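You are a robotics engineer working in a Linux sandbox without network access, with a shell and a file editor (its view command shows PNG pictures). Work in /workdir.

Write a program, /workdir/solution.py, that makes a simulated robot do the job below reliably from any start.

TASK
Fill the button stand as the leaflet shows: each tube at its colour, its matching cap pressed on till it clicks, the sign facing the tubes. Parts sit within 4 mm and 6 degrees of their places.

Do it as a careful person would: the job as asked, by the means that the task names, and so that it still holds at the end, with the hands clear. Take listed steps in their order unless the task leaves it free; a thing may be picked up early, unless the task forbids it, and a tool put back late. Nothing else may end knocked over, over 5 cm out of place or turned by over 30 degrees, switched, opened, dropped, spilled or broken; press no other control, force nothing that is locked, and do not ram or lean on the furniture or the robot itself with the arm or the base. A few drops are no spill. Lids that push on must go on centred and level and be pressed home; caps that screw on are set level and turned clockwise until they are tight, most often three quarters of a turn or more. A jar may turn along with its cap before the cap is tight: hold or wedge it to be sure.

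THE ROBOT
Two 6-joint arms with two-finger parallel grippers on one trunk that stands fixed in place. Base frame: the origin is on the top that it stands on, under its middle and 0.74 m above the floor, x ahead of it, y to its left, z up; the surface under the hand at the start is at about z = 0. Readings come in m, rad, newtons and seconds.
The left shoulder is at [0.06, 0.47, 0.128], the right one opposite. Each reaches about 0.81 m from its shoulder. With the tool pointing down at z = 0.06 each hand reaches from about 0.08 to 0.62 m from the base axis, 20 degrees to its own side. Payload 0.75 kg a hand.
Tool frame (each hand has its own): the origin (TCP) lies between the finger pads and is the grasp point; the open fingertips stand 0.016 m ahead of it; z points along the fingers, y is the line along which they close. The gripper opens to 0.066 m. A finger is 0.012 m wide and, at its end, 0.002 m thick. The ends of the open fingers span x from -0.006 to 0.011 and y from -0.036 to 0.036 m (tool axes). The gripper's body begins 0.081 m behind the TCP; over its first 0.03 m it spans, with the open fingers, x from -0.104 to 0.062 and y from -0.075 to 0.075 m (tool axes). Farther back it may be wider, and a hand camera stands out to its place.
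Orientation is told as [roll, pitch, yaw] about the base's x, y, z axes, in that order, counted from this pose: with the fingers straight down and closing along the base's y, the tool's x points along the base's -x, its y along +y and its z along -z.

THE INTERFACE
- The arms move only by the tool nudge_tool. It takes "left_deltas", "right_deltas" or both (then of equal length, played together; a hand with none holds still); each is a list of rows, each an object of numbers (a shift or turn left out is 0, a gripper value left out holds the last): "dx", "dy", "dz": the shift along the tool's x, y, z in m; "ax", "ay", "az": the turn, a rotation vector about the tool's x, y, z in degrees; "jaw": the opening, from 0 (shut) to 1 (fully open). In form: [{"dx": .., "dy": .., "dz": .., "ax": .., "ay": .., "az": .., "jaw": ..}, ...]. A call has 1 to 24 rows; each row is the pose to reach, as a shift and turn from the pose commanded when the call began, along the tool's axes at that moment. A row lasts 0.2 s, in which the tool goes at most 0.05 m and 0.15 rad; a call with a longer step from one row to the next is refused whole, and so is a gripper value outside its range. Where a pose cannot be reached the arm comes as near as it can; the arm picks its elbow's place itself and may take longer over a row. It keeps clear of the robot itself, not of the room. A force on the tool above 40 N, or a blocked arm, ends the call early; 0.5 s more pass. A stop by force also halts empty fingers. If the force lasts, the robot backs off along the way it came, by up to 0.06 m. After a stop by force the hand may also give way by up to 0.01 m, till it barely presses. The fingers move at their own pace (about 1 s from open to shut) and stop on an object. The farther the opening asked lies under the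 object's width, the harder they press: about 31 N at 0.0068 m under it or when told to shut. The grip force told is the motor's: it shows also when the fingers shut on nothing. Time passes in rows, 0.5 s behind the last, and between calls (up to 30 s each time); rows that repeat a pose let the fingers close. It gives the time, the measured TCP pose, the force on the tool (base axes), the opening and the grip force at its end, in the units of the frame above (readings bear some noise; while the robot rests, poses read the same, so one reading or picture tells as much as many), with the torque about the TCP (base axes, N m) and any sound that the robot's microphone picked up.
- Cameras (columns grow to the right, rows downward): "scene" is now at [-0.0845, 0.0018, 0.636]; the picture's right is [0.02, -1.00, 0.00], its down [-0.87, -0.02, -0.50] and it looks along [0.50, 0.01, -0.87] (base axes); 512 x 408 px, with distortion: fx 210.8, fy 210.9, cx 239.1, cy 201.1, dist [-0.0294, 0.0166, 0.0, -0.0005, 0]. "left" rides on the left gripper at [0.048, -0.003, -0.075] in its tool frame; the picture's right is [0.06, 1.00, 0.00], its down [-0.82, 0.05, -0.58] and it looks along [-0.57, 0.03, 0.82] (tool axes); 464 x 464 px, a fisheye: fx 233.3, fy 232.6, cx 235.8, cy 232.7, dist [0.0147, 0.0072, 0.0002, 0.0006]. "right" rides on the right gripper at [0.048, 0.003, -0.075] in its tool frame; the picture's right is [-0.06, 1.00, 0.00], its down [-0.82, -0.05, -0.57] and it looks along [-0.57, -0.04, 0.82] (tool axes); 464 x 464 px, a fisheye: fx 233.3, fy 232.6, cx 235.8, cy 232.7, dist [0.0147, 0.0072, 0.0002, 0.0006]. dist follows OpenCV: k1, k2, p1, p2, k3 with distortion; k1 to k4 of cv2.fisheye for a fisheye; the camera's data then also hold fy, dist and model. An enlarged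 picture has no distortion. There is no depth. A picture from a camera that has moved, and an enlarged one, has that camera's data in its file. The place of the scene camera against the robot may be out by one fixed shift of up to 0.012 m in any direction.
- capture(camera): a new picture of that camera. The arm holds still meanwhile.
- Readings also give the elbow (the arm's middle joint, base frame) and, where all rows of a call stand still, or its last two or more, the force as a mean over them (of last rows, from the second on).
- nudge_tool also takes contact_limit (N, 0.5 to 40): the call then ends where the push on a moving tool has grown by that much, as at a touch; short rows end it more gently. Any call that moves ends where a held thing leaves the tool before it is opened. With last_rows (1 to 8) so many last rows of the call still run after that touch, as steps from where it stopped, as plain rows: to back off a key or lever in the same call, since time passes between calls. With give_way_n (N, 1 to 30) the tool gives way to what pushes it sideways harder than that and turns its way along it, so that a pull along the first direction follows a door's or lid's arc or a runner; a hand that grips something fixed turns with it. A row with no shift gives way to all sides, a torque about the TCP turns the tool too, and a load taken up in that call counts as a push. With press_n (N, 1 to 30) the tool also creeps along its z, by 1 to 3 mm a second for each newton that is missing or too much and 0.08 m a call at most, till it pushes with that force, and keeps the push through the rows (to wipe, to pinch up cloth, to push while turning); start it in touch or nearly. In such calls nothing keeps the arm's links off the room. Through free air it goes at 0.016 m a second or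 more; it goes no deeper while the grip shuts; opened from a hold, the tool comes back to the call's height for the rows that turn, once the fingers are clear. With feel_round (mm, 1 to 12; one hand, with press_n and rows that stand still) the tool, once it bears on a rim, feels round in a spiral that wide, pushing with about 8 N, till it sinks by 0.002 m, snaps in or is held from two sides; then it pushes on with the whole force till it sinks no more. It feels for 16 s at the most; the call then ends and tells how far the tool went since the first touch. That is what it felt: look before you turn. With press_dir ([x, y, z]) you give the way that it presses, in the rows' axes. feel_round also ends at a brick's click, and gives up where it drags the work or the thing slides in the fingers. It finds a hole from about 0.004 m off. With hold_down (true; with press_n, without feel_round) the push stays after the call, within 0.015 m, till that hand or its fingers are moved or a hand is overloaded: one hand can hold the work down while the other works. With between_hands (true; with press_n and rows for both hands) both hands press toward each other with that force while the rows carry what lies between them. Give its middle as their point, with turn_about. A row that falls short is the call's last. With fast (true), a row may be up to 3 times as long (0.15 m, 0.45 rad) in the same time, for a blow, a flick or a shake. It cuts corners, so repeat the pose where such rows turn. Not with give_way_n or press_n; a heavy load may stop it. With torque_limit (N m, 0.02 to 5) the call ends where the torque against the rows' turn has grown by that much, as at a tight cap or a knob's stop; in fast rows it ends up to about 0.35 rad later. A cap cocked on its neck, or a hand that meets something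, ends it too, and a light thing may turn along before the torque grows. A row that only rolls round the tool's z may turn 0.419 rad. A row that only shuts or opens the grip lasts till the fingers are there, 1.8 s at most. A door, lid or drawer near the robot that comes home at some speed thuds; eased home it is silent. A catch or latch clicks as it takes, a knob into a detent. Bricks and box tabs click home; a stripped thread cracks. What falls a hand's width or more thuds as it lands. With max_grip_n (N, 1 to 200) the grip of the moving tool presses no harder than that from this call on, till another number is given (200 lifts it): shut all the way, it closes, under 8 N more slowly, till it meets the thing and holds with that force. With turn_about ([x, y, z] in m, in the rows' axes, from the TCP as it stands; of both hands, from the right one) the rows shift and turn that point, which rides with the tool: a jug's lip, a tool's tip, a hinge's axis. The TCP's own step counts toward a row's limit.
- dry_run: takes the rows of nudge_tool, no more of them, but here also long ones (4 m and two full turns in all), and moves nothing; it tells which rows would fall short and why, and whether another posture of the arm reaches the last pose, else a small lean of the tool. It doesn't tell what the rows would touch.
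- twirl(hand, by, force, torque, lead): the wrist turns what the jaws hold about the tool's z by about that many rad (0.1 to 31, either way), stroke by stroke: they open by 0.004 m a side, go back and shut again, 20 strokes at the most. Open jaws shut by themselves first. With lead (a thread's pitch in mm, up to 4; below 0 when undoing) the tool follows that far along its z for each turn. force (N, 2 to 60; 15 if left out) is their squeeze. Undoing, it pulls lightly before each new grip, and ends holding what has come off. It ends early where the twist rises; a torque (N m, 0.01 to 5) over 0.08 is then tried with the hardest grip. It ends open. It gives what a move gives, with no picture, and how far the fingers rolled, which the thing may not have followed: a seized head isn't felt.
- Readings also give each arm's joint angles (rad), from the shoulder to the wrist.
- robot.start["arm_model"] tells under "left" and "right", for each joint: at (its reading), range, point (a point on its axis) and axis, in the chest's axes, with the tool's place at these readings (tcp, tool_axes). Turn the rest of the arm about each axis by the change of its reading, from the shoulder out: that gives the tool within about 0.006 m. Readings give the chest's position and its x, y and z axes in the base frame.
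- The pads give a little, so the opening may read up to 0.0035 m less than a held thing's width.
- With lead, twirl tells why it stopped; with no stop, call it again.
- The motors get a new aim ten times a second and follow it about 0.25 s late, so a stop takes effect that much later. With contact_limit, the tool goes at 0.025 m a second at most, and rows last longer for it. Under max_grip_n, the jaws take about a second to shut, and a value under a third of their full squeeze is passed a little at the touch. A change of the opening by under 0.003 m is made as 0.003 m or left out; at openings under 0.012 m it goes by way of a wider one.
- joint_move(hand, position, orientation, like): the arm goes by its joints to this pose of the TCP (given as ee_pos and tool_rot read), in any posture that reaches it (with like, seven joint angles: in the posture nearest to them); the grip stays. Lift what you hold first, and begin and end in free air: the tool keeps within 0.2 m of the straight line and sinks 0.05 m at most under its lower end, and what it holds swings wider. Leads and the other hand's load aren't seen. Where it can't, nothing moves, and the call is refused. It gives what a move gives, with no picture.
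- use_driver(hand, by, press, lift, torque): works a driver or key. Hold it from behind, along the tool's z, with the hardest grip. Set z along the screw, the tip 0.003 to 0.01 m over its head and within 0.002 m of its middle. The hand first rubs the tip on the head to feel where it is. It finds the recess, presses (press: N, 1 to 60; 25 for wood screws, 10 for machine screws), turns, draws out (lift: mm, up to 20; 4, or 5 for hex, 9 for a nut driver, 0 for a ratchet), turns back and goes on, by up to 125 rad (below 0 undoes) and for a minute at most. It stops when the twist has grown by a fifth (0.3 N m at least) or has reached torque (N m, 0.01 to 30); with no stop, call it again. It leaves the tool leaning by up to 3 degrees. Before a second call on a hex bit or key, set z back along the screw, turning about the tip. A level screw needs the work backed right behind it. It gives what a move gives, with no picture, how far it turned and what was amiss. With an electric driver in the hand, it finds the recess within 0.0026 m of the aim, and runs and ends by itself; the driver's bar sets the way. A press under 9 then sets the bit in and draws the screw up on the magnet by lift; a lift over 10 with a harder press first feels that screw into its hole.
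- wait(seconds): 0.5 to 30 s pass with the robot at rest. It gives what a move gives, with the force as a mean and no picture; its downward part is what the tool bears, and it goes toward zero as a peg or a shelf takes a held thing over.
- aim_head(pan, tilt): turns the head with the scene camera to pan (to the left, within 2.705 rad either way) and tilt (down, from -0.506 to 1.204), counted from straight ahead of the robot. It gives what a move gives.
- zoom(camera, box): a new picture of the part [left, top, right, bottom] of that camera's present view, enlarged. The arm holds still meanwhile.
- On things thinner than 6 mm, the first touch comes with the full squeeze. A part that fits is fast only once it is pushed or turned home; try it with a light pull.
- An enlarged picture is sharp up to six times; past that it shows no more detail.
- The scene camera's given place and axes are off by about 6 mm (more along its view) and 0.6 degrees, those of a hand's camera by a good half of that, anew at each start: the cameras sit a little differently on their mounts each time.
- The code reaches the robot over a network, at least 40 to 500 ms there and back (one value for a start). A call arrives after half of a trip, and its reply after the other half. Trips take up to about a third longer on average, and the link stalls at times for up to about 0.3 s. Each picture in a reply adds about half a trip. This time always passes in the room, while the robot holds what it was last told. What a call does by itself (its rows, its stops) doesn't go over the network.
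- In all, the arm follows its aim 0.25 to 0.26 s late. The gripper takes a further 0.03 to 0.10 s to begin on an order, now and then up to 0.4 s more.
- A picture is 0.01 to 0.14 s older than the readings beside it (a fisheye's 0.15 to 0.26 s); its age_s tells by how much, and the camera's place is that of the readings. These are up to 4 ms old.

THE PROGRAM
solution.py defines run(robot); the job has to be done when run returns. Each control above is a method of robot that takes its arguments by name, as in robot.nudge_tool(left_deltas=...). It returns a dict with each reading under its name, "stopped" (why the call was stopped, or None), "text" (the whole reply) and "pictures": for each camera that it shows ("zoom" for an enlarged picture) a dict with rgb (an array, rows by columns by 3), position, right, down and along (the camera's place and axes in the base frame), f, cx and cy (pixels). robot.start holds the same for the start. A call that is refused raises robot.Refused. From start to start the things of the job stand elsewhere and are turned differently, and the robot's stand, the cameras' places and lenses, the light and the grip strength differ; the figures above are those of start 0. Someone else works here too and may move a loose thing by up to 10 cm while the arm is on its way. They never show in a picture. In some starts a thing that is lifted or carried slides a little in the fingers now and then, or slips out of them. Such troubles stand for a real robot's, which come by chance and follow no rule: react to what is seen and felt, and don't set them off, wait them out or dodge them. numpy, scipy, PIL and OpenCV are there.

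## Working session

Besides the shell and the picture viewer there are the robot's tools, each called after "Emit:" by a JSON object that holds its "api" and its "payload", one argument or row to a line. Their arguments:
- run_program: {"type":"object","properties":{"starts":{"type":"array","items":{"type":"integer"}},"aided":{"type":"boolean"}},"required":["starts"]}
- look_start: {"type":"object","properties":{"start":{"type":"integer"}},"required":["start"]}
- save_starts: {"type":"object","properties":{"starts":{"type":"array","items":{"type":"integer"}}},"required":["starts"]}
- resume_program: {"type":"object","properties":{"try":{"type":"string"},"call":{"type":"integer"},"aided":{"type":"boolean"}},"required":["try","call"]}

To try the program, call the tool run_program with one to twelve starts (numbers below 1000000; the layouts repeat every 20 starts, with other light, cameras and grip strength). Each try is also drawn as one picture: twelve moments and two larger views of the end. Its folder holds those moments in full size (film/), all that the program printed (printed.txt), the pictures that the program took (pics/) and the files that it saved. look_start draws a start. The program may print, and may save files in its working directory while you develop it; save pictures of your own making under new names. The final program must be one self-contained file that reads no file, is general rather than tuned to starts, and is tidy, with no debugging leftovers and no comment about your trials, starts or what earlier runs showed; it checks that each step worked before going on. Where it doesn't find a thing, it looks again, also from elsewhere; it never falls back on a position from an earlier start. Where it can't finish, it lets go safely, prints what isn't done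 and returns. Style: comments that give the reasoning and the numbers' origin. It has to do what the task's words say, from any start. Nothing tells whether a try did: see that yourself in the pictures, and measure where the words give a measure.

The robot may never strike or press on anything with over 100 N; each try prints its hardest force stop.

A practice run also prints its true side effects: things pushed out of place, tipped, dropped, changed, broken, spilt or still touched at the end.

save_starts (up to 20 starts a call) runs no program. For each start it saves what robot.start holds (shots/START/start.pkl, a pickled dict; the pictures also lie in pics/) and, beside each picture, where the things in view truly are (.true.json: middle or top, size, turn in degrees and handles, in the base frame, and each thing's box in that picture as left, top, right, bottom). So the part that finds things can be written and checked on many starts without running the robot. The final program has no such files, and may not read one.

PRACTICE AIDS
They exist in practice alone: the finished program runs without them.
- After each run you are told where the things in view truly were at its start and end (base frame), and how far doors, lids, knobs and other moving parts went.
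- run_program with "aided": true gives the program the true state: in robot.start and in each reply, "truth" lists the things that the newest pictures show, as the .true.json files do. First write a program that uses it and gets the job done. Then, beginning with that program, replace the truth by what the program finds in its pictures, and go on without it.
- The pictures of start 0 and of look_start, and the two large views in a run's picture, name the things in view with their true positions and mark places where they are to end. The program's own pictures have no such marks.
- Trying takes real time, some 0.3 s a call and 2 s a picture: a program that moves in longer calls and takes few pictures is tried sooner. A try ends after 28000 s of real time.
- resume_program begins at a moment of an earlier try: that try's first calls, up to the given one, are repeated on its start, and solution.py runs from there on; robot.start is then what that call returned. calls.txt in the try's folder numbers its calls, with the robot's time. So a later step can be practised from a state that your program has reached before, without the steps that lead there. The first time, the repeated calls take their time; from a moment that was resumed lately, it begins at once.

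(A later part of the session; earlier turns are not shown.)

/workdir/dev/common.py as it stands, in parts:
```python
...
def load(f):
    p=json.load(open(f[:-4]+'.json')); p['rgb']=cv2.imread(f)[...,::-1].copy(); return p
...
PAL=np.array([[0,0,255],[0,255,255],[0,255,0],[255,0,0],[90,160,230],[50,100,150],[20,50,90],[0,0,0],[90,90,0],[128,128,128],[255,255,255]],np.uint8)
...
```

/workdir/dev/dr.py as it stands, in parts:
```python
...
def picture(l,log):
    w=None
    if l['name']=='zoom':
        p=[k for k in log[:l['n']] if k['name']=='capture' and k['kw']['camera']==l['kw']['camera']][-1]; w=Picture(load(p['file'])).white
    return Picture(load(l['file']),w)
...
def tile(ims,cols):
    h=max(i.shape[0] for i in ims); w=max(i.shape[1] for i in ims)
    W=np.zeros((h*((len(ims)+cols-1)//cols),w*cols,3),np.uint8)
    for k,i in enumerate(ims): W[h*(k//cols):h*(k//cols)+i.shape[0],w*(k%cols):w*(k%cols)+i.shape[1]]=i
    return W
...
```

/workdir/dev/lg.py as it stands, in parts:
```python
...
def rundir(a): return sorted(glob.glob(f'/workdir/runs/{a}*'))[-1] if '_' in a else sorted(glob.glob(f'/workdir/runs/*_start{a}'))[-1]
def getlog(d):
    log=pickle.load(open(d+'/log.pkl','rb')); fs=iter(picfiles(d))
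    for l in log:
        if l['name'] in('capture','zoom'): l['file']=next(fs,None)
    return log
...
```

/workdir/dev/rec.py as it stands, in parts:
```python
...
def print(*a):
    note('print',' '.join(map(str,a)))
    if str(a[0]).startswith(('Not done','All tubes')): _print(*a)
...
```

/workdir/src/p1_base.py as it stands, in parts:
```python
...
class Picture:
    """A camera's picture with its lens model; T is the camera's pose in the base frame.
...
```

```bash
cd /workdir; cat src/p7_job.py; cat build.sh; ls dev src
```

```text
# ---------------------------------------------------------------- the job

class Job:
    def __init__(self, robot):
        self.link = Link(robot)
        self.arms = [Arm(self.link, "left"), Arm(self.link, "right")]
        self.table = Table(self.link)

    def run(self):
        table = self.table
        self.attempt("head", self.link.call, "aim_head", pan=0, tilt=1.0)
        for step in (table.tubes, table.caps, [table.sign]):  # the leaflet's order
            for part in step * 3:  # a part that is hemmed in may be free once its neighbours are gone
                if not part.done and (not isinstance(part, Cap) or table.tubes[part.colour].done):
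                    self.finish(part)
        for arm in self.arms:
            self.attempt(arm.name + " arm", self.park, arm)
        left = [part.name for part in table.parts if not part.done]
        print("Not done: " + ", ".join(left) if left else "All tubes, caps and the sign are in place.")

    def attempt(self, subject, step, *arguments, **named):
        try:
            step(*arguments, **named)
        except Setback as why:
            print(f"{subject}: {why}")
            for arm in self.arms:
                arm.mishaps.append(arm.tool)

    def finish(self, part):
        """Works on the part till it is done. One that won't go in is set down again, so that the hands are free."""
        for _ in range(5):
            self.attempt(part.name, self.work_on, part)
            if part.done:
                return
        for arm in self.arms * 3:
            if arm.load is not None:
                self.attempt(part.name, self.set_down, arm, arm.load)

    def work_on(self, part):
        """Goes on with the part from wherever it is now: on the table, in a hand, or in its place but not home."""
        self.survey()
        for arm in self.arms:
            if arm.load is part:  # after a setback a new grip may do better, but the sign can't stand on the table
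                return (self.deliver if isinstance(part, Sign) else self.set_down)(arm, part)
        self.locate(part)
        in_place = self.table.is_near_place(part)
        if in_place and isinstance(part, Sign):
            self.post_watcher(self.arms[0])
            if self.check_sign(self.arms[1]):
                return
        _, arm, tool = self.best_grip(part, part.T)
        if arm is None:
            _, arm, tool = self.best_grip(part, part.T, 0.005)
        if arm is None:
            raise Setback("neither hand can get at it")
        self.park(self.other(arm))
        held = self.approach(arm, part, tool)
        if in_place and isinstance(part, RoundPart) and part.clicked and self.check(arm, part, part.T):
            return
        self.grasp(arm, part, held)
        if in_place and isinstance(part, Cap):
            return self.press_home(arm, part)
        arm.rise(part.RISE)
        self.deliver(arm, part)

    def survey(self):
        for arm in self.arms:
            self.park(arm)
        self.table.survey([arm.load for arm in self.arms])
        if not all(arm.calibrated for arm in self.arms):
            self.calibrate(next(arm for arm in self.arms if not arm.calibrated))
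            self.survey()

    def locate(self, part):
        if part.T is not None and tumbles(part.T):
            self.inspect(part)
        if part.T is None:
            self.seek(part)

    def seek(self, part):
        """Looks for a part that the scene camera doesn't show, with the hands' cameras from several places."""
        for x, y in ((0.3, 0.22), (0.3, -0.22), (0.45, 0.1), (0.45, -0.1), (0.15, 0.15), (0.15, -0.15), (0.35, 0.42), (0.35, -0.42)):
            arm = self.arms[y < 0]
            try:
                self.park(self.other(arm))
                self.table.spot(part, [self.vantage(arm, np.array([x, y, 0]), 0, 0.3)], places_near([x, y, 0], 0.18))
                if part.T is not None and tumbles(part.T):
                    self.inspect(part)
            except Setback:
                continue
            if part.T is not None:
                return
        raise Setback("no camera shows it")

    def inspect(self, part):
        """Takes a close, slanting look along a fallen part: from afar its two ends look alike."""
        headings = bearing(part.T[:3, 2]) + (around(2)[:, None] + [-0.6, 0, 0.6]).ravel()
        tools = np.array([pose(part.middle(part.T), attitude(heading, tilt)) @ pose(-back * Z)
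                          for heading in headings for tilt in (0.35, 0.6) for back in (0.1, 0.14, 0.18)])
        costs = np.array([stance_costs(arm, tools, 0, OPEN, self.table.solids(), -0.01) for arm in self.arms])
        costs += 3 * length(tools[:, :3, 3] - part.middle(part.T)) - np.abs(tools[:, :3, 2] @ part.T[:3, 2])
        if np.isfinite(costs.min()):
            k, n = np.unravel_index(costs.argmin(), costs.shape)
            self.park(self.other(self.arms[k]))
            self.travel(self.arms[k], tools[n], OPEN)
            self.table.spot(part, [self.arms[k].look()], places_near(part.middle(part.T), 0.06))

    def other(self, arm):
        return self.arms[1 - self.arms.index(arm)]

    # ------------------------------------------------ getting about

    def travel(self, arm, goal, jaw=None):
        skin = hand_skin(max(arm.value("opening"), jaw or 0))
        if arm.load is not None:
            skin = np.concatenate([skin, apply(arm.held, arm.load.skin())])
        solids = [TABLE, *self.table.solids(arm.load), *hand_solids(self.other(arm).tool)]
        if clearance(arm.tool[None], skin, solids)[0] < 0.003:
            arm.rise(0.045)
        arm.move(*find_way(arm, goal, skin, solids), jaw=jaw)

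    def park(self, arm, heading=0, tilt=0):
        """Puts the hand high in front of its shoulder, out of the scene camera's way."""
        if arm.load is not None:
            tilt = max(0, chart(arm, arm.tool)[4])
        goal = unchart(arm, np.array([[-0.13 * np.sign(arm.shoulder[1]), 0.22, 0.34, heading, tilt]]))[0]
        if length((arm.tool - goal)[:3, 3]) > 0.04:
            self.travel(arm, goal, OPEN if arm.load is None else None)

    def vantage(self, arm, point, swing, tilt, jaw=None):
        """Brings the hand to where its camera looks down on the point from about 0.25 m."""
        way = bearing(point - arm.shoulder)
        tools = np.array([pose(point * [1, 1, 0] - back * radial(way) + height * Z, attitude(way + swing, tilt))
                          for back in np.arange(0.03, 0.25, 0.03) for height in (0.2, 0.24)])
        able = (arm.slack(tools) > 0.015) & (clearance(tools, hand_skin(OPEN), self.table.solids()) > 0.035)
        if not able.any():
            raise Setback(f"the {arm.name} hand has nowhere to look from")
        self.travel(arm, tools[able.argmax()], jaw)
        return arm.look()

    def calibrate(self, arm):
        """Finds the camera's place on the hand, then the arm's errors from sights of the stand in several poses."""
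        stand, fingers_found = self.table.stand, False
        for swing, tilt in ((0, 0.1), (0.7, 0.3), (-0.6, 0.2)):
            pic = self.vantage(arm, stand.T[:3, 3], swing, tilt, OPEN)
            fingers_found = fingers_found or arm.find_fingers(pic)
            if fingers_found or swing < 0:
                arm.find_itself(pic, stand)
        arm.calibrated = True

    # ------------------------------------------------ taking things

    def placings(self, arm, part, grips, give=0):
        """For each grip, the cost and the tool pose of putting the part in its place with this arm."""
        table = self.table
        solids = table.solids(part, table.tubes[part.colour]) if isinstance(part, Cap) else table.solids(part)
        return best_stances(arm, part, table.place(part), grips, part.ENTRY, part.WIDTH + 0.01, solids, give)

    def takeovers(self, taker, sign, holds):
        """For each way that one hand may hold the sign, the cost and the grip by which the other best takes over."""
        grips, costs = sign.grips(pose())
        costs = costs + self.placings(taker, sign, grips)[0]
        best = np.argsort(costs)[:40]
        tools, skin = inv(grips[best]), hand_skin(sign.WIDTH + sign.GAPE)
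        gaps = np.array([np.min([clearance(raised(tools, h), skin, hand_solids(inv(held))) for h in (-sign.RISE, 0, sign.RISE)], 0)
                         for held in holds])
        total = costs[best] + 2 * strain(gaps - 0.012, 0.035)
        return total.min(1), grips[best][total.argmin(1)]

    def best_grip(self, part, T, give=0):
        """The cost, arm and tool pose of taking the part at T, best so that this arm can also put it in."""
        grips, costs = part.grips(T)
        options = [(np.inf, None, None)]
        for arm in self.arms:
            picks, tools = best_stances(arm, part, T, grips, part.RISE, part.WIDTH + part.GAPE, self.table.solids(part), give)
            able = np.isfinite(picks)
            if able.any():
                total = (costs + picks)[able]
                if not tumbles(T):
                    passing = 1.2 + self.takeovers(self.other(arm), part, grips[able])[0] if isinstance(part, Sign) else 5
                    total += np.minimum(self.placings(arm, part, grips[able])[0], passing)
                options.append((total.min(), arm, tools[able][total.argmin()]))
        return min(options, key=lambda option: option[0])

    def approach(self, arm, part, tool):
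        """Brings the open hand over the tool pose, and gives the part's pose in that frame: the grip to be taken."""
        self.travel(arm, raised(tool, part.RISE), part.WIDTH + part.GAPE)
        return inv(tool) @ part.T

    def grasp(self, arm, part, held):
        """Takes that grip on the part, as the hand's own camera now shows it."""
        expected, doubt = part.T, 12 if tumbles(part.T) else 6  # in mm; a slanting look tells the place less well
        cov = part.doubt(expected, doubt, 2.5)
        for _ in range(4):
            seen = part.align([arm.look()], expected, cov)
            if seen is None and isinstance(part, Sign):  # edge on over its wooden holder it may not stand out
                seen = part.align([self.link.zoom("scene", self.table.whole, apply(expected, part.SURROUND))], expected, cov)
            if seen is None or length((seen - expected)[:3, 3]) > 0.004 * doubt:
                raise Setback("it isn't where it was")
            part.T, tool = seen, seen @ inv(held)
            if length((arm.tool - tool)[:2, 3]) < 0.0015:
                break
            arm.settle(raised(tool, part.RISE), PAD, 0.001)
        arm.lower(arm.tool[2, 3] - tool[2, 3], 6, 0.005, 0.003)
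        # The fingers close only on what is between them: it may have been moved at the last moment.
        if isinstance(part, RoundPart) and not tumbles(part.T):
            seen = part.align([arm.look()], part.T, part.doubt(part.T, 2.5, 2))
        if seen is None or np.any(np.abs(apply(inv(arm.tool) @ seen @ inv(held), PAD) - PAD) > 0.006):
            arm.rise(part.RISE)
            raise Setback("it isn't between the fingers")
        arm.held = inv(arm.tool) @ seen
        arm.jaws(0)
        if not part.least_opening < arm.value("opening") < part.WIDTH + 0.003:
            self.let_go(arm, part)
            raise Setback("the fingers didn't close on it")
        arm.load, part.T = part, None
        arm.square_load()

    def see_load(self, arm, pictures, sideways=1):
        """Measures how the load sits in the fingers. It can slide and pivot only in the plane of the pads;
        sideways (mm) is the doubt across them."""
        part = arm.load
        pivots = np.outer(np.radians([-8, -5, -2.5, 2.5, 5, 8]) * part.SWAY, np.eye(6)[4])
        for leeway in (1, 3):
            cov = doubts([2.5 * leeway, sideways, 3 * leeway], part.SWAY * np.array([0.5, leeway, 0.5]))
            seen = part.align(pictures, arm.tool @ arm.held, cov, arm.tool @ pose(PAD), pivots)
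            if seen is not None:
                arm.held = inv(arm.tool) @ seen
                return

    def let_go(self, arm, part):
        """Opens a little, so as to clear the neighbours, and rises."""
        if arm.load is part and self.other(arm).load is not part:
            part.T = arm.tool @ arm.held
        arm.load = None
        arm.jaws(min(OPEN, max(part.WIDTH, arm.value("opening")) + (0.02 if isinstance(part, Sign) else 0.011)))
        arm.rise(part.RISE)

    # ------------------------------------------------ putting things in

    def deliver(self, arm, part):
        costs, tools = self.placings(arm, part, arm.held[None], 0.005)
        if isinstance(part, Sign):
            takeover, grip = self.takeovers(self.other(arm), part, arm.held[None])
            if costs[0] > 1.2 + takeover[0]:
                arm = self.hand_over(arm, part, grip[0])
            return self.put_sign(arm, part, self.table.place(part))
        if not (np.isfinite(costs[0]) and part.is_handy(arm.held)):
            return self.set_down(arm, part)
        self.travel(arm, raised(tools[0], part.ENTRY))
        (self.put_tube if isinstance(part, Tube) else self.put_cap)(arm, part, tools[0] @ arm.held)

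    def sight(self, arm, needed=True):
        """Measures where the load is against the stand.

        For a tube or a cap the hand's own picture tells that. The sign hides its slot from there, so it is watched
        by the scene camera and the free hand, which look across each other.
        """
        if isinstance(arm.load, Sign):
            arm.find_itself(arm.look(), self.table.stand, needed=False)
            self.see_load(arm, self.outside_views(arm, arm.tool @ arm.held), 3)
            return arm.square_load()
        pic = arm.look()
        arm.find_itself(pic, self.table.stand, needed)
        self.see_load(arm, [pic])
        return pic

    def outside_views(self, arm, T):
        points = apply(T, Sign.SURROUND)
        return [self.link.zoom("scene", self.table.whole, points), self.other(arm).zoom(points)]

    def hover(self, arm, T, point=np.zeros(3), tolerance=0.0009):
        """Brings the load to the pose T, till the camera shows its point right over where that belongs."""
        for _ in range(4):
            arm.settle(T @ inv(arm.held), apply(arm.held, point), 0.0007)
            self.sight(arm, needed=False)
            if length((apply(arm.tool @ arm.held, point) - apply(T, point))[:2]) < tolerance:
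                break

    def height_over(self, arm, T, point=np.zeros(3)):
        return (apply(arm.tool @ arm.held, point) - apply(T, point))[2]

    def put_tube(self, arm, tube, place):
        for _ in range(3):
            self.sight(arm)
            self.hover(arm, raised(place, tube.SEAT + 0.01))
            arm.lower(self.height_over(arm, place) + 0.012, 8)
            if self.height_over(arm, place) < 0.008:
                self.let_go(arm, tube)
                if not self.check(arm, tube, place):
                    raise Setback("it isn't seen in its hole")
                return
            print(f"{tube.name}: it met the hole's rim")
            arm.rise(0.03)
        raise Setback("it doesn't go into its hole")

    def check(self, arm, part, near):
        """A part counts as done once the hand, which has let go of it, sees its top where that belongs.

        A tube that is all the way down its hole stands flat on the bottom, within the 2 mm of play that it has.
        """
        pic, place, stand = arm.look(), self.table.place(part), self.table.stand
        arm.find_itself(pic, stand, needed=False)
        seen = part.align([pic], upright(near, place[2, 3]), doubts([2.5, 2.5, 2.5], [0.5, 0.5, 0]))
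        if seen is not None:
            off = apply(seen, part.pivot) - apply(place, part.pivot)
            print(f"{part.name} is off by", np.round(off * 1000, 1))
            part.T, part.done = seen, length(off[:2]) < 0.006 and abs(off[2]) < 0.005
        if part.done:
            stand.filled[part.colour] = apply(inv(stand.T) @ place, part.pivot)[2]
        return part.done

    def put_cap(self, arm, cap, place):
        tube = self.table.tubes[cap.colour]
        for _ in range(3):
            seen = tube.align([self.sight(arm)], self.table.place(tube), doubts([2, 2, 0.7], [1, 1, 0]))
            if seen is None:
                raise Setback("its tube doesn't show")
            aim = pose([*apply(seen, tube.HEIGHT * Z)[:2], place[2, 3]], place[:3, :3])
            self.hover(arm, raised(aim, cap.SEAT + 0.009))
            clicks = self.link.clicks
            arm.lower(self.height_over(arm, aim) + 0.012, 4)
            cap.clicked = self.link.clicks > clicks
            if cap.clicked or self.height_over(arm, aim) < 0.007:
                return self.press_home(arm, cap)
            print(f"{cap.name}: it met the tube's rim")
            arm.rise(cap.ENTRY - self.height_over(arm, aim))
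        raise Setback("it doesn't go onto its tube")

    def press_home(self, arm, cap):
        """Presses the cap down, harder each time, till it clicks. A stop on force also takes the push off again."""
        clicks = self.link.clicks
        for force in (8, 12, 16):
            if not cap.clicked:
                arm.lower(0.06, force)
                cap.clicked = self.link.clicks > clicks
        self.let_go(arm, cap)
        if not cap.clicked:
            raise Setback("it didn't click")
        if not self.check(arm, cap, cap.T):
            raise Setback("it isn't seen on its tube")

    def free_spot(self, arm, part):
        """A pose on the table in which the hand can leave its load, as upright as the grip allows and easy to take
        up again; best within reach of the arm that is to put it in."""
        solids, grips = self.table.solids(part), part.grips(pose())[0]
        taker = min(self.arms, key=lambda taker: self.placings(taker, part, grips)[0].min() + (taker is not arm))
        spots = pose([[x, y, 0] for x in np.arange(0.12, 0.5, 0.035) for y in np.arange(-0.35, 0.36, 0.035)])
        farthest = np.max([length(spots[:, :2, 3] - a.shoulder[:2]) for a in (arm, taker)], 0)
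        crowding = 3 * strain(clearance(spots, part.skin(), solids) - 0.01, 0.06) + 10 * np.maximum(0, farthest - 0.5)
        for rest in part.rests:
            options = []
            for k in np.argsort(crowding)[:40]:
                tools = (spots[k] @ rest[:, None] @ part.turns @ inv(arm.held)).reshape(-1, 4, 4)
                costs = crowding[k] + stance_costs(arm, tools, part.RISE, part.WIDTH + 0.01, solids, 0)
                options.append((costs.min(), tools[costs.argmin()] @ arm.held))
            options = sorted((option for option in options if np.isfinite(option[0])), key=lambda option: option[0])
            for batch in (options[:8], options[8:20]):
                totals = [cost + self.best_grip(part, T)[0] for cost, T in batch]
                if np.isfinite(totals).any():
                    return batch[np.argmin(totals)][1]
        raise Setback("there is no spot to set it down")

    def set_down(self, arm, part):
        spot = self.free_spot(arm, part)
        self.travel(arm, raised(spot, part.RISE) @ inv(arm.held))
        self.see_load(arm, [arm.look()])
        arm.square_load()
        arm.settle(raised(spot, 0.015) @ inv(arm.held), PAD, 0.003)
        arm.lower(self.height_over(arm, spot) + 0.01, 4)
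        self.let_go(arm, part)

    # ------------------------------------------------ the sign

    def hand_over(self, giver, sign, grip):
        """The sign can't stand on the table, so it goes from hand to hand in the air. Gives the arm that has it."""
        taker, solids = self.other(giver), self.table.solids(sign)
        spots = (pose([[x, y, z] for x in (0.22, 0.3, 0.38) for y in (-0.12, 0, 0.12) for z in (0.05, 0.14)])[:, None]
                 @ turns_at(0, around(16))).reshape(-1, 4, 4)
        costs = strain(clearance(spots, sign.skin(), solids) - 0.02, 0.03)
        for arm, held in ((giver, giver.held), (taker, grip)):
            costs += stance_costs(arm, spots @ inv(held), sign.RISE, sign.WIDTH + sign.GAPE, solids, -0.01)
        if not np.isfinite(costs.min()):
            raise Setback("the hands have nowhere to meet")
        spot = spots[costs.argmin()]
        self.travel(giver, spot @ inv(giver.held))
        self.see_load(giver, [self.link.zoom("scene", self.table.whole, apply(spot, sign.SURROUND))], 3)
        giver.square_load()
        giver.move(spot @ inv(giver.held), step=0.005)
        sign.T = giver.tool @ giver.held
        self.grasp(taker, sign, self.approach(taker, sign, sign.T @ inv(grip)))
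        self.let_go(giver, sign)
        self.park(giver)
        return taker

    def post_watcher(self, arm):
        """Turns the parked hand toward the stand, and finds just where its camera is."""
        stand = self.table.stand
        self.park(arm, wrap(bearing(stand.T[:3, 3] - arm.shoulder - 0.22 * X) + 0.13 * np.sign(arm.shoulder[1])), 0.7)
        arm.look()
        arm.find_itself(arm.zoom(apply(stand.T, stand.SURROUND)), stand)

    def put_sign(self, arm, sign, place):
        """The slot leaves under a millimetre all round. So one corner goes in first, well inside the slot's end,
        and slides to that end; the slot's walls then guide the rest of the edge as the board sinks."""
        self.post_watcher(self.other(arm))
        self.travel(arm, raised(place, sign.ENTRY) @ inv(arm.held))
        mouth, side = raised(place, sign.SEAT), -1 if wrist_of(inv(arm.held))[0] > 0 else 1

        def tipped(degrees, inward, height):
            corner = side * sign.HALF * X
            return mouth @ pose(corner + [-side * inward, 0, height], turn(Y, side * np.radians(degrees))) @ pose(-corner)

        for _ in range(12):
            self.sight(arm)
            low, high = sorted(self.height_over(arm, mouth, end * sign.HALF * X) for end in (-1, 1))
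            print(f"corners {low:.4f} {high:.4f}", np.round(untwist(inv(mouth) @ arm.tool @ arm.held) * np.repeat([1e3, 57.3], 3), 1))
            if low > -0.007:
                side = -side  # a miss turns the board in the pads; the other corner then turns the hand back
                self.hover(arm, tipped(9, 0.018, 0.005), side * sign.HALF * X, 0.001)
                # The corner weaves across the slot as it comes down. Friction takes some 5 mm off each way.
                arm.move(*[pose(0.001 * (across * mouth[:3, 1] - down * Z)) @ arm.tool for across, down in (
                    (0, 9), (6, 12), (-6, 15), (7, 18), (-5, 21), (0, 22))], step=0.002)
            elif high > -0.005:
                # At 5 degrees the second corner is 12 mm higher, and the board still fits in with 1 mm to spare.
                self.guide(arm, (tipped(5, 0, -0.008), -3 * side), (tipped(5, 0, -sign.SEAT), -6 * side))
            elif high > -0.018:
                self.guide(arm, (place, 0))
            else:
                return self.release_sign(arm, sign, place)
        raise Setback("it doesn't go into its slot")

    def guide(self, arm, *steps):
        """Moves the sign through poses within its own plane: across that, the slot knows better than the cameras.

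        It hangs in the pads as on a stiff hinge. With each pose comes a further turn of the hand about the pads
        (degrees), which keeps the lower edge pressed toward one end.
        """
        now, hinge = arm.tool @ arm.held, apply(inv(arm.held), PAD)
        arm.move(*[now @ twist(untwist(inv(now) @ T) * [1, 0, 1, 0, 1, 0]) @ pose(hinge, turn(Y, np.radians(push)))
                   @ pose(-hinge) @ inv(arm.held) for T, push in steps], step=0.002)

    def release_sign(self, arm, sign, place):
        """Lets the sign drop the last bit. Pressed down or sideways, it would spring over and lean on the slot's wall."""
        for _ in range(2):
            arm.move(raised(place, 0.002) @ inv(arm.held), step=0.002, contact_limit=5)
        self.let_go(arm, sign)
        self.park(arm)
        if not self.check_sign(arm):
            raise Setback("it isn't seen down in its slot")

    def check_sign(self, arm):
        """Both its lower corners have to be down; a corner that has missed the slot stands 26 mm higher."""
        sign = self.table.sign
        place = self.table.place(sign)
        seen = sign.align(self.outside_views(arm, place), place, doubts([2, 2, 2], [2, 2, 1]))
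        print("end", seen is not None and np.round(untwist(inv(place) @ seen) * np.repeat([1e3, 57.3], 3), 1))
        sign.done = seen is not None and apply(inv(place) @ seen, [sign.HALF * X, -sign.HALF * X])[:, 2].max() < 0.007
        return sign.done


def run(robot):
    Job(robot).run()
#!/bin/sh
cd /workdir; cat src/p*.py > solution.py; for f in "$@"; do cat dev/$f.py >> solution.py; done; python3 -m py_compile solution.py; wc -l solution.py
dev:
cal.pkl
common.py
dr.py
e1.py
e2.py
e3.py
e4.py
ed.py
explib.py
fallen.py
geo.py
kin.py
lg.py
m1.py
m10.py
m11.py
m12.py
m13.py
m2.py
m3.py
m4.py
m5.py
m6.py
m7.py
m8.py
m9.py
mont.py
rec.py
signonly.py
sm.py
t1.py
t10.py
t11.py
t12.py
t13.py
t14.py
t15.py
t2.py
t3.py
t4.py
t5.py
t6.py
t7.py
t8.py
t9.pkl
t9.py
tk.py
topple.py
two.py
v1.py
v2.py
v3.py
v4.py
v5.py
v6.py
v7.py
v8.py
v9.py

src:
p1_base.py
p2_fit.py
p3_things.py
p4_arm.py
p5_plan.py
p6_table.py
p7_job.py
```

```bash
cd /workdir; cat dev/dr.py dev/sm.py dev/rec.py; ls shots shots/19 shots/19/pics; cat shots/19/pics/*scene*.true.json | head -60
```

```text
from lg import *
def thing_of(n):
    if n=='sign': return Sign()
    if n=='stand': s=Stand(); s.colours=[0,1,2,3]; return s
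    if n=='fingers': return None
    c,k=n.split(); return {'tube':Tube,'cap':Cap}[k](COLOURS.index(c))
def picture(l,log):
    w=None
    if l['name']=='zoom':
        p=[k for k in log[:l['n']] if k['name']=='capture' and k['kw']['camera']==l['kw']['camera']][-1]; w=Picture(load(p['file'])).white
    return Picture(load(l['file']),w)
def overlay(pic,items,sc=2):
    im=cv2.resize(rgb8(pic),None,fx=sc,fy=sc,interpolation=cv2.INTER_CUBIC)
    for th,C in items:
        e=(th.edges if th else finger_edges)(inv(C)[:3,3])
        for p in pic.pixels(apply(C,e.arrays()[0])): cv2.circle(im,tuple(np.rint(np.clip((p+.5)*sc-.5,-9,5000)).astype(int)),1,(255,0,255),-1)
        for p in match_edges(pic,C,e,2)[1]: cv2.circle(im,tuple(np.rint((p+.5)*sc-.5).astype(int)),1,(0,255,0),-1)
    return im
def draw(l,log,sc=2,plain=False):
    im=overlay(picture(l,log),[] if plain else [(thing_of(n[1]['thing']),n[1]['C']) for n in l['notes'] if n[0]=='fit'],sc)
    cv2.putText(im,str(l['n']),(im.shape[1]//2-20,20),0,.7,(0,255,255),2); return im
def tile(ims,cols):
    h=max(i.shape[0] for i in ims); w=max(i.shape[1] for i in ims)
    W=np.zeros((h*((len(ims)+cols-1)//cols),w*cols,3),np.uint8)
    for k,i in enumerate(ims): W[h*(k//cols):h*(k//cols)+i.shape[0],w*(k%cols):w*(k%cols)+i.shape[1]]=i
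    return W
if __name__=='__main__':
    # dr.py run n,n,n [scale] [crop] [plain]
    log=getlog(rundir(sys.argv[1])); sc=float(sys.argv[3]) if len(sys.argv)>3 else 1; cr=int(sys.argv[4]) if len(sys.argv)>4 else 0
    ims=[draw(log[int(n)-1],log,sc,len(sys.argv)>5) for n in sys.argv[2].split(',')]
    if cr: ims=[i[:int(370*sc),int(cr*sc):-int(cr*sc)] for i in ims]
    cv2.imwrite('/workdir/view/a.png',tile(ims,min(len(ims),max(1,1900//ims[0].shape[1]))))
# summary of runs: sm.py 012 [v]
import sys; args=sys.argv[1:]; sys.argv=['x']
from lg import *
import re
verbose='v' in args
for d in sorted((d for a in args if a!='v' for d in glob.glob(f'/workdir/runs/{a}*')),key=lambda d:(d.split('_start')[0],int(d.split('start')[-1]))):
    try: log=pickle.load(open(d+'/log.pkl','rb'))
    except Exception as e: print(d,'no log'); continue
    tr={}; o=[]
    for l in log:
        tr.update({t['name']:t for t in l['truth'] or []})
        for x in l['text'].split('\n'):
            if x.startswith('heard') and x!='heard: snap': o.append(f"{l['n']}!{x[7:]}@{l['where'][-22:]}")
        for n in l['notes']:
            if n[0]=='print' and (verbose or not re.match(r'corners|down|end|.* is off by|All tubes',n[1])): o.append(f"{l['n']}:{n[1]}")
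    e=''
    if tr:
        S=pose(tr['button stand']['centre'][:2]+[.04],turn(Z,np.radians(tr['button stand']['yaw'])))
        for k in ('tube','cap'):
            E=[];Tl=[]
            for c in COLOURS:
                t=tr[f'{c} button {k}']; p=apply(inv(S),t['centre'])-[0,0,.019 if k=='tube' else .0597]
                E.append(length(p-Stand.HOLES).min()*1e3); Tl.append(t['tilt'])
            e+=f' {k}{f(E)} t{max(Tl)}'
        t=tr['buttons sign']; e+=f" sign{f(apply(inv(S),t['centre'])-[0,.0382,.054],1e3)} t{t['tilt']}"
    print(d.split('/')[-1],len(log),'snaps',sum('snap' in l['text'] for l in log),e,''.join('\n     '+x for x in o))


# ======== development recorder (not part of the final program)
import pickle as _pk, traceback as _tb, sys as _sys
_LOG=[]; _NOTES=[]
def _where():
    return '>'.join(f.name for f in _tb.extract_stack() if f.name in vars(Job) and f.name not in('run','work_on') and f.name not in('attempt','finish') or f.name in('settle','lower','jaws'))
_call0=Link.call
def _call(self,name,**kw):
    r=_call0(self,name,**kw)
    e=dict(n=len(_LOG)+1,name=name,where=_where(),kw={k:(v if 'deltas' not in k else (len(v),v[-1])) for k,v in kw.items()},stopped=r['stopped'],text=r['text'],truth=r.get('truth'),
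           state={k:v for k,v in self.state.items() if k.startswith(('left_','right_','clock'))},notes=[])
    j=_JOB[0]
    if hasattr(j,'table'):
        e['arms']={a.name:dict(tool=a.tool,mount=a.mount.copy(),held=a.held,load=a.load and a.load.name) for a in j.arms}; e['stand']=j.table.stand.T
    _LOG.append(e)
    return r
Link.call=_call
def note(*a):
    if _LOG: _LOG[-1]['notes'].append(a)
_fit0=Fit.__init__
def _fit(self,views,cov,start,*a):
    _fit0(self,views,cov,start,*a)
    for pic,ed,place in views:
        _LOG[pic.n-1]['notes'].append(('fit',dict(thing=getattr(getattr(ed,'__self__',None),'name','fingers'),x=self.x,start=start,hits=self.hits,share=self.share,C=place(self.x),C0=place(0*self.x),T=pic.T@place(self.x),white=pic.white,cov=cov,cam=pic.T)))
_pic0=Picture.__init__
def _pic(self,*a):
    _pic0(self,*a); self.n=len(_LOG)
Picture.__init__=_pic
Fit.__init__=_fit
_print=print
def print(*a):
    note('print',' '.join(map(str,a)))
    if str(a[0]).startswith(('Not done','All tubes')): _print(*a)
_JOB=[None]
_init0=Job.__init__
def _init(self,robot):
    _JOB[0]=self; _init0(self,robot)
Job.__init__=_init
_run0=run
def run(robot):
    try: _run0(robot)
    finally: _pk.dump(_LOG,open('log.pkl','wb'))
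shots:
0
1
10
11
12
13
14
15
16
17
18
19
2
3
4
5
6
7
8
9

shots/19:
pics
start.pkl

shots/19/pics:
000_left.json
000_left.png
000_left.true.json
000_right.json
000_right.png
000_right.true.json
000_scene.json
000_scene.png
000_scene.true.json
{"time_s": 0.0, "things": [{"name": "button stand", "centre": [0.4, -0.107, 0.02], "size": [0.25, 0.11, 0.04], "yaw": -131.0, "tilt": 0, "foot_top_z": [0.0, 0.04], "box": [191, 190, 269, 245]}, {"name": "red button tube", "centre": [0.485, 0.11, 0.045], "size": [0.032, 0.032, 0.09], "yaw": -113.0, "tilt": 0, "foot_top_z": [0.0, 0.09], "box": [158, 192, 172, 214]}, {"name": "yellow button tube", "centre": [0.38, 0.228, 0.045], "size": [0.032, 0.032, 0.09], "yaw": -104.0, "tilt": 0, "foot_top_z": [0.0, 0.09], "box": [117, 222, 137, 245]}, {"name": "green button tube", "centre": [0.21, 0.057, 0.045], "size": [0.032, 0.032, 0.09], "yaw": -73.0, "tilt": 0, "foot_top_z": [0.0, 0.09], "box": [176, 262, 193, 286]}, {"name": "blue button tube", "centre": [0.376, 0.136, 0.045], "size": [0.032, 0.032, 0.09], "yaw": -99.0, "tilt": 0, "foot_top_z": [0.0, 0.09], "box": [148, 218, 166, 241]}, {"name": "buttons sign", "centre": [0.479, -0.34, 0.085], "size": [0.14, 0.004, 0.16], "yaw": -75.0, "tilt": 0, "foot_top_z": [0.005, 0.165], "box": [270, 155, 309, 195]}, {"name": "red button cap", "centre": [0.371, -0.279, 0.01], "size": [0.038, 0.038, 0.019], "yaw": -73.0, "tilt": 0, "foot_top_z": [0.0, 0.019], "box": [274, 211, 285, 222]}, {"name": "yellow button cap", "centre": [0.188, -0.192, 0.01], "size": [0.038, 0.038, 0.019], "yaw": 70.0, "tilt": 0, "foot_top_z": [0.0, 0.019], "box": [265, 262, 278, 275]}, {"name": "green button cap", "centre": [0.347, -0.359, 0.01], "size": [0.038, 0.038, 0.019], "yaw": -154.0, "tilt": 0, "foot_top_z": [0.0, 0.019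], "box": [297, 212, 308, 224]}, {"name": "blue button cap", "centre": [0.226, -0.283, 0.01], "size": [0.038, 0.038, 0.019], "yaw": 70.0, "tilt": 0, "foot_top_z": [0.0, 0.019], "box": [289, 245, 302, 258]}, {"name": "sign holder", "centre": [0.479, -0.34, 0.015], "size": [0.16, 0.06, 0.03], "yaw": -75.0, "tilt": 0, "foot_top_z": [0.0, 0.03], "box": [263, 181, 307, 205]}, {"name": "leaflet", "centre": [0.653, -0.006, 0.133], "size": [0.42, 0.193, 0.265], "yaw": -92.0, "tilt": 0, "foot_top_z": [0.0, 0.265], "box": [129, 106, 249, 197]}]}
```

Emit:
{"api": "save_starts", "payload": {
  "starts": [100,101,102,103,104,105,106,107,108,109,110,111,112,113,114,115,116,117,118,119]
}}

```text
shots/100: start.pkl, pics/000_scene.true.json, pics/000_right.true.json, pics/000_left.true.json
shots/101: start.pkl, pics/000_scene.true.json, pics/000_right.true.json, pics/000_left.true.json
shots/102: start.pkl, pics/000_scene.true.json, pics/000_right.true.json, pics/000_left.true.json
shots/103: start.pkl, pics/000_scene.true.json, pics/000_right.true.json, pics/000_left.true.json
shots/104: start.pkl, pics/000_scene.true.json, pics/000_right.true.json, pics/000_left.true.json
shots/105: start.pkl, pics/000_scene.true.json, pics/000_right.true.json, pics/000_left.true.json
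shots/106: start.pkl, pics/000_scene.true.json, pics/000_right.true.json, pics/000_left.true.json
shots/107: start.pkl, pics/000_scene.true.json, pics/000_right.true.json, pics/000_left.true.json
shots/108: start.pkl, pics/000_scene.true.json, pics/000_right.true.json, pics/000_left.true.json
shots/109: start.pkl, pics/000_scene.true.json, pics/000_right.true.json, pics/000_left.true.json
shots/110: start.pkl, pics/000_scene.true.json, pics/000_right.true.json, pics/000_left.true.json
shots/111: start.pkl, pics/000_scene.true.json, pics/000_right.true.json, pics/000_left.true.json
shots/112: start.pkl, pics/000_scene.true.json, pics/000_right.true.json, pics/000_left.true.json
shots/113: start.pkl, pics/000_scene.true.json, pics/000_right.true.json, pics/000_left.true.json
shots/114: start.pkl, pics/000_scene.true.json, pics/000_right.true.json, pics/000_left.true.json
shots/115: start.pkl, pics/000_scene.true.json, pics/000_right.true.json, pics/000_left.true.json
shots/116: start.pkl, pics/000_scene.true.json, pics/000_right.true.json, pics/000_left.true.json
shots/117: start.pkl, pics/000_scene.true.json, pics/000_right.true.json, pics/000_left.true.json
shots/118: start.pkl, pics/000_scene.true.json, pics/000_right.true.json, pics/000_left.true.json
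shots/119: start.pkl, pics/000_scene.true.json, pics/000_right.true.json, pics/000_left.true.json
```

```bash
cd /workdir/dev; cat lg.py | head -40; cat common.py; cat > c1.py <<'E'
import sys; sys.argv=['x']
from dr import *
import json
rows=[]
for s in sorted(map(int,os.listdir('/workdir/shots'))):
    st=pickle.load(open(f'/workdir/shots/{s}/start.pkl','rb'))
    o=f'{s:4d}'
    for c in ('scene','left','right'):
        d=st['pictures'][c]; p=Picture(d); raw=np.asarray(d['rgb'])
        o+=f"  {c[0]} {p.white.astype(int)} clip {np.mean(raw.max(-1)>=253):.2f} g{p.grain:.3f}"
    print(o)
E
python3 c1.py
```

```text
from common import *
exec(source('1','2','3','4','5','6'))
def rundir(a): return sorted(glob.glob(f'/workdir/runs/{a}*'))[-1] if '_' in a else sorted(glob.glob(f'/workdir/runs/*_start{a}'))[-1]
def getlog(d):
    log=pickle.load(open(d+'/log.pkl','rb')); fs=iter(picfiles(d))
    for l in log:
        if l['name'] in('capture','zoom'): l['file']=next(fs,None)
    return log
def tname(n): return 'buttons sign' if n=='sign' else 'button stand' if n=='stand' else n.replace(' ',' button ')
def f(v,k=1,p=1): return '['+' '.join(f'%.{p}f'%(x*k) for x in np.ravel(v))+']'
def line(l,track=None):
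    kw=l['kw']; h=next((k[:-7] for k in kw if k.endswith('_deltas')),kw.get('camera'))
    o=f"{l['n']} {l['where'][-30:]} {l['name'][:4]} {str(h)[0]}"
    if l['name']=='nudge_tool':
        a=l['arms'][h]; s=l['state']
        o+=f" n{kw[h+'_deltas'][0]} p{f(a['tool'][:3,3],1e3)} F{f(s[h+'_contact_force'])} o{s[h+'_opening']*1e3:.1f}"+''.join(f' {k[:7]}={v}' for k,v in kw.items() if 'deltas' not in k and k!='press_dir')
        if l['stopped']: o+=' STOP '+l['stopped'][:18]+'..'+l['stopped'].split(':',1)[-1][:25]
        o+=''.join(' '+x for x in l['text'].split('\n') if x.startswith('heard'))
    for n in l['notes']:
        if n[0]=='fit': d=n[1]; o+=f" | {d['thing']} {f(d['x'][:3],1e3)}{f(d['x'][3:],57.3)} {d['hits']}/{d['share']:.2f}"
        else: o+=' || '+str(n[1])
    for t in l['truth'] or []:
        if track and t['name'] in map(tname,track): o+=f" <{t['name'][:3]+t['name'][-3:]} {f(t['centre'],1e3,0)} t{t['tilt']}>"
    return o
if __name__=='__main__':
    log=getlog(rundir(sys.argv[1]))
    for r in sys.argv[2].split(','):
        a,b=map(int,r.split('-'))
        for l in log[a-1:b]: print(line(l,sys.argv[3:]))
import sys,glob,json,pickle,os
sys.path.insert(0,'/workdir/dev')
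import numpy as np, cv2
np.set_printoptions(precision=3,suppress=True,linewidth=200)
def load(f):
    p=json.load(open(f[:-4]+'.json')); p['rgb']=cv2.imread(f)[...,::-1].copy(); return p
def source(*names):
    return ''.join(open(f).read()+'\n' for f in sorted(glob.glob('/workdir/src/p*.py')) if not names or os.path.basename(f)[1] in names)
def picfiles(d): return [f for f in sorted(glob.glob(d+'/pics/*.png')) if not os.path.basename(f).startswith('000')]
def shots(d):
    log=pickle.load(open(d+'/log.pkl','rb'))
    L=[l for l in log if l['name'] in('capture','zoom')]
    fs=picfiles(d); assert len(fs)==len(L),(len(fs),len(L))
    return log,list(zip(fs,L))
def truth0(s):
    T={}
    for c in ['scene','left','right']:
        for t in json.load(open(f'/workdir/shots/{s}/pics/000_{c}.true.json'))['things']: T[t['name']]=t
    return T
PAL=np.array([[0,0,255],[0,255,255],[0,255,0],[255,0,0],[90,160,230],[50,100,150],[20,50,90],[0,0,0],[90,90,0],[128,128,128],[255,255,255]],np.uint8)
def rgb8(p): return np.clip(p.rgb[...,::-1]*170,0,255).astype(np.uint8)
   0  s [146 147 141] clip 0.00 g0.020  l [148 152 150] clip 0.00 g0.019  r [137 140 136] clip 0.00 g0.020
   1  s [165 171 174] clip 0.00 g0.018  l [173 182 182] clip 0.00 g0.014  r [150 155 155] clip 0.00 g0.031
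   2  s [143 148 145] clip 0.00 g0.021  l [129 130 126] clip 0.00 g0.024  r [126 126 122] clip 0.00 g0.023
   3  s [128 130 128] clip 0.00 g0.034  l [190 181 178] clip 0.01 g0.014  r [116 115 117] clip 0.00 g0.033
   4  s [158 154 143] clip 0.00 g0.020  l [181 186 180] clip 0.00 g0.015  r [165 164 157] clip 0.00 g0.012
   5  s [139 153 155] clip 0.00 g0.033  l [169 180 179] clip 0.00 g0.016  r [154 168 170] clip 0.00 g0.013
   6  s [139 140 136] clip 0.00 g0.030  l [143 151 153] clip 0.00 g0.026  r [163 161 155] clip 0.00 g0.033
   7  s [179 185 181] clip 0.01 g0.017  l [191 200 206] clip 0.04 g0.016  r [156 162 165] clip 0.00 g0.022
   8  s [153 153 145] clip 0.00 g0.021  l [161 170 173] clip 0.00 g0.019  r [156 159 159] clip 0.00 g0.021
   9  s [158 161 158] clip 0.00 g0.026  l [167 168 163] clip 0.00 g0.027  r [152 153 148] clip 0.00 g0.015
  10  s [148 151 142] clip 0.00 g0.025  l [158 161 153] clip 0.00 g0.015  r [155 158 150] clip 0.00 g0.022
  11  s [134 149 152] clip 0.00 g0.023  l [169 163 156] clip 0.00 g0.028  r [145 143 137] clip 0.00 g0.018
  12  s [161 159 154] clip 0.00 g0.016  l [188 175 164] clip 0.01 g0.017  r [140 135 130] clip 0.00 g0.022
  13  s [141 149 139] clip 0.00 g0.024  l [128 127 118] clip 0.00 g0.033  r [130 129 118] clip 0.00 g0.016
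  14  s [163 169 165] clip 0.00 g0.026  l [186 193 192] clip 0.01 g0.020  r [165 171 169] clip 0.00 g0.026
  15  s [136 139 133] clip 0.00 g0.032  l [144 147 136] clip 0.00 g0.025  r [128 135 133] clip 0.00 g0.018
  16  s [164 170 175] clip 0.00 g0.028  l [162 172 177] clip 0.00 g0.022  r [148 157 161] clip 0.00 g0.032
  17  s [170 171 159] clip 0.00 g0.019  l [163 169 166] clip 0.00 g0.023  r [158 162 162] clip 0.00 g0.014
  18  s [178 177 161] clip 0.00 g0.021  l [175 177 169] clip 0.01 g0.023  r [165 170 161] clip 0.00 g0.014
  19  s [180 178 166] clip 0.00 g0.020  l [247 240 222] clip 0.30 g0.011  r [161 161 148] clip 0.00 g0.018
 100  s [135 142 143] clip 0.00 g0.024  l [123 128 129] clip 0.00 g0.023  r [121 124 124] clip 0.00 g0.025
 101  s [146 148 147] clip 0.00 g0.024  l [155 159 155] clip 0.00 g0.023  r [140 144 139] clip 0.00 g0.022
 102  s [172 169 162] clip 0.00 g0.033  l [172 175 175] clip 0.00 g0.014  r [162 162 158] clip 0.00 g0.027
 103  s [132 129 122] clip 0.00 g0.024  l [168 172 169] clip 0.00 g0.020  r [144 141 135] clip 0.00 g0.021
 104  s [151 153 146] clip 0.00 g0.021  l [159 162 155] clip 0.00 g0.018  r [146 151 146] clip 0.00 g0.012
 105  s [125 135 133] clip 0.00 g0.029  l [155 174 176] clip 0.00 g0.021  r [114 118 117] clip 0.00 g0.040
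 106  s [144 148 145] clip 0.00 g0.021  l [180 182 175] clip 0.00 g0.015  r [155 157 153] clip 0.00 g0.032
 107  s [150 148 145] clip 0.00 g0.029  l [194 193 193] clip 0.05 g0.016  r [158 159 154] clip 0.00 g0.017
 108  s [130 130 126] clip 0.00 g0.021  l [140 143 138] clip 0.00 g0.026  r [112 118 115] clip 0.00 g0.021
 109  s [163 157 149] clip 0.00 g0.024  l [193 187 182] clip 0.04 g0.026  r [152 146 141] clip 0.00 g0.019
 110  s [165 173 171] clip 0.01 g0.022  l [205 210 206] clip 0.09 g0.013  r [156 158 157] clip 0.00 g0.014
 111  s [150 153 147] clip 0.00 g0.020  l [164 166 159] clip 0.00 g0.023  r [153 154 147] clip 0.00 g0.018
 112  s [145 151 154] clip 0.00 g0.023  l [164 165 165] clip 0.00 g0.023  r [162 165 167] clip 0.00 g0.020
 113  s [129 140 147] clip 0.00 g0.028  l [134 140 147] clip 0.00 g0.024  r [134 143 151] clip 0.00 g0.016
 114  s [155 159 159] clip 0.00 g0.030  l [195 194 190] clip 0.01 g0.018  r [148 150 150] clip 0.00 g0.026
 115  s [144 135 124] clip 0.00 g0.019  l [163 158 147] clip 0.00 g0.018  r [134 130 121] clip 0.00 g0.027
 116  s [135 138 135] clip 0.00 g0.035  l [161 162 159] clip 0.00 g0.019  r [176 179 172] clip 0.03 g0.015
 117  s [164 173 166] clip 0.00 g0.016  l [167 167 162] clip 0.00 g0.027  r [187 189 185] clip 0.01 g0.011
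 118  s [137 145 148] clip 0.00 g0.013  l [149 148 148] clip 0.00 g0.026  r [137 132 126] clip 0.00 g0.017
 119  s [133 130 122] clip 0.00 g0.033  l [155 154 151] clip 0.00 g0.019  r [169 164 153] clip 0.00 g0.031
```

```bash
cd /workdir/dev; cat > c2.py <<'E'
import sys; args=sys.argv[1:]; sys.argv=['x']
from dr import *
ims=[]
for a in args:
    s,c=a.split(':')
    if '_' in s:
        log=getlog(rundir(s)); l=log[int(c)-1]; d=load(l['file']); p=picture(l,log)
    else:
        d=pickle.load(open(f'/workdir/shots/{s}/start.pkl','rb'))['pictures'][c]; p=Picture(d)
    print(a,p.white)
    ims.append(np.vstack([np.asarray(d['rgb'])[...,::-1],PAL[p.labels]]))
cv2.imwrite('/workdir/view/a.png',tile(ims,len(ims)))
E
python3 lg.py 019_start19 1-12; python3 c2.py 019_start19:11 19:left 110:left 107:left
```

```text
1  aim_ N
2 survey>park>travel nudg l n20 p[278.5 440.0 265.0] F[1.0 -0.5 0.9] o66.0
3 survey>park>travel nudg r n11 p[279.9 -440.1 270.5] F[1.7 0.3 0.8] o66.0
4 survey>survey capt s
5 survey>survey zoom s | stand [3.1 -4.5 6.1][-0.4 0.6 -0.2] 405/0.87
6 survey>survey zoom s | stand [-0.1 -0.1 -0.0][0.0 0.0 -0.0] 408/0.88
7 survey>survey zoom s | yellow tube [0.6 2.1 -0.1][0.0 0.1 -0.6] 59/0.55 | yellow tube [0.6 2.1 -0.2][0.0 0.1 -0.6] 57/0.53 | yellow tube [2.1 3.4 -2.2][-0.0 0.1 3.2] 54/0.33 | yellow tube [-0.3 3.7 -1.1][-0.0 0.1 2.7] 41/0.25 | yellow cap [-1.8 -0.9 1.3][0.0 0.0 1.3] 23/0.22 | yellow cap [-1.8 -0.9 1.3][0.0 0.0 1.3] 22/0.21
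8 survey>survey zoom s | yellow tube [1.2 -0.1 -0.2][0.0 0.0 -3.0] 40/0.25 | yellow tube [1.3 0.2 -0.2][-0.0 0.1 0.1] 32/0.20 | yellow tube [1.6 2.6 -1.3][-0.0 0.1 0.9] 39/0.24 | yellow tube [1.7 2.6 -1.4][-0.0 0.1 1.0] 38/0.23 | yellow cap [0.2 -1.5 -0.8][0.0 0.0 1.1] 20/0.19 | yellow cap [0.1 -1.1 -0.4][-0.0 0.0 0.6] 23/0.22 | yellow cap [-0.9 -0.1 0.6][0.0 -0.0 -0.1] 16/0.15 | yellow cap [-0.8 0.1 0.6][0.0 -0.0 -0.1] 14/0.13
9 survey>survey zoom s | sign [-1.7 -0.3 1.4][-0.2 0.2 -3.0] 179/0.68
10 urvey>calibrate>vantage>travel nudg l n20 p[325.0 48.0 196.4] F[-2.1 3.3 -1.2] o66.0
11 survey>calibrate>vantage capt l | fingers [3.2 1.9 -4.6][-0.2 0.0 0.1] 124/0.98 | stand [18.6 12.8 -0.1][0.6 0.4 -0.9] 116/0.25 | stand [-0.6 -2.4 4.8][-1.3 0.6 3.4] 30/0.06 | stand [18.7 13.4 0.8][0.7 0.3 -0.8] 116/0.25 | stand [1.1 -1.1 1.6][-0.6 0.6 3.6] 32/0.07
019_start19:11 [242. 234. 219.]
19:left [247. 240. 222.]
110:left [205. 210. 206.]
107:left [194. 193. 193.]
```

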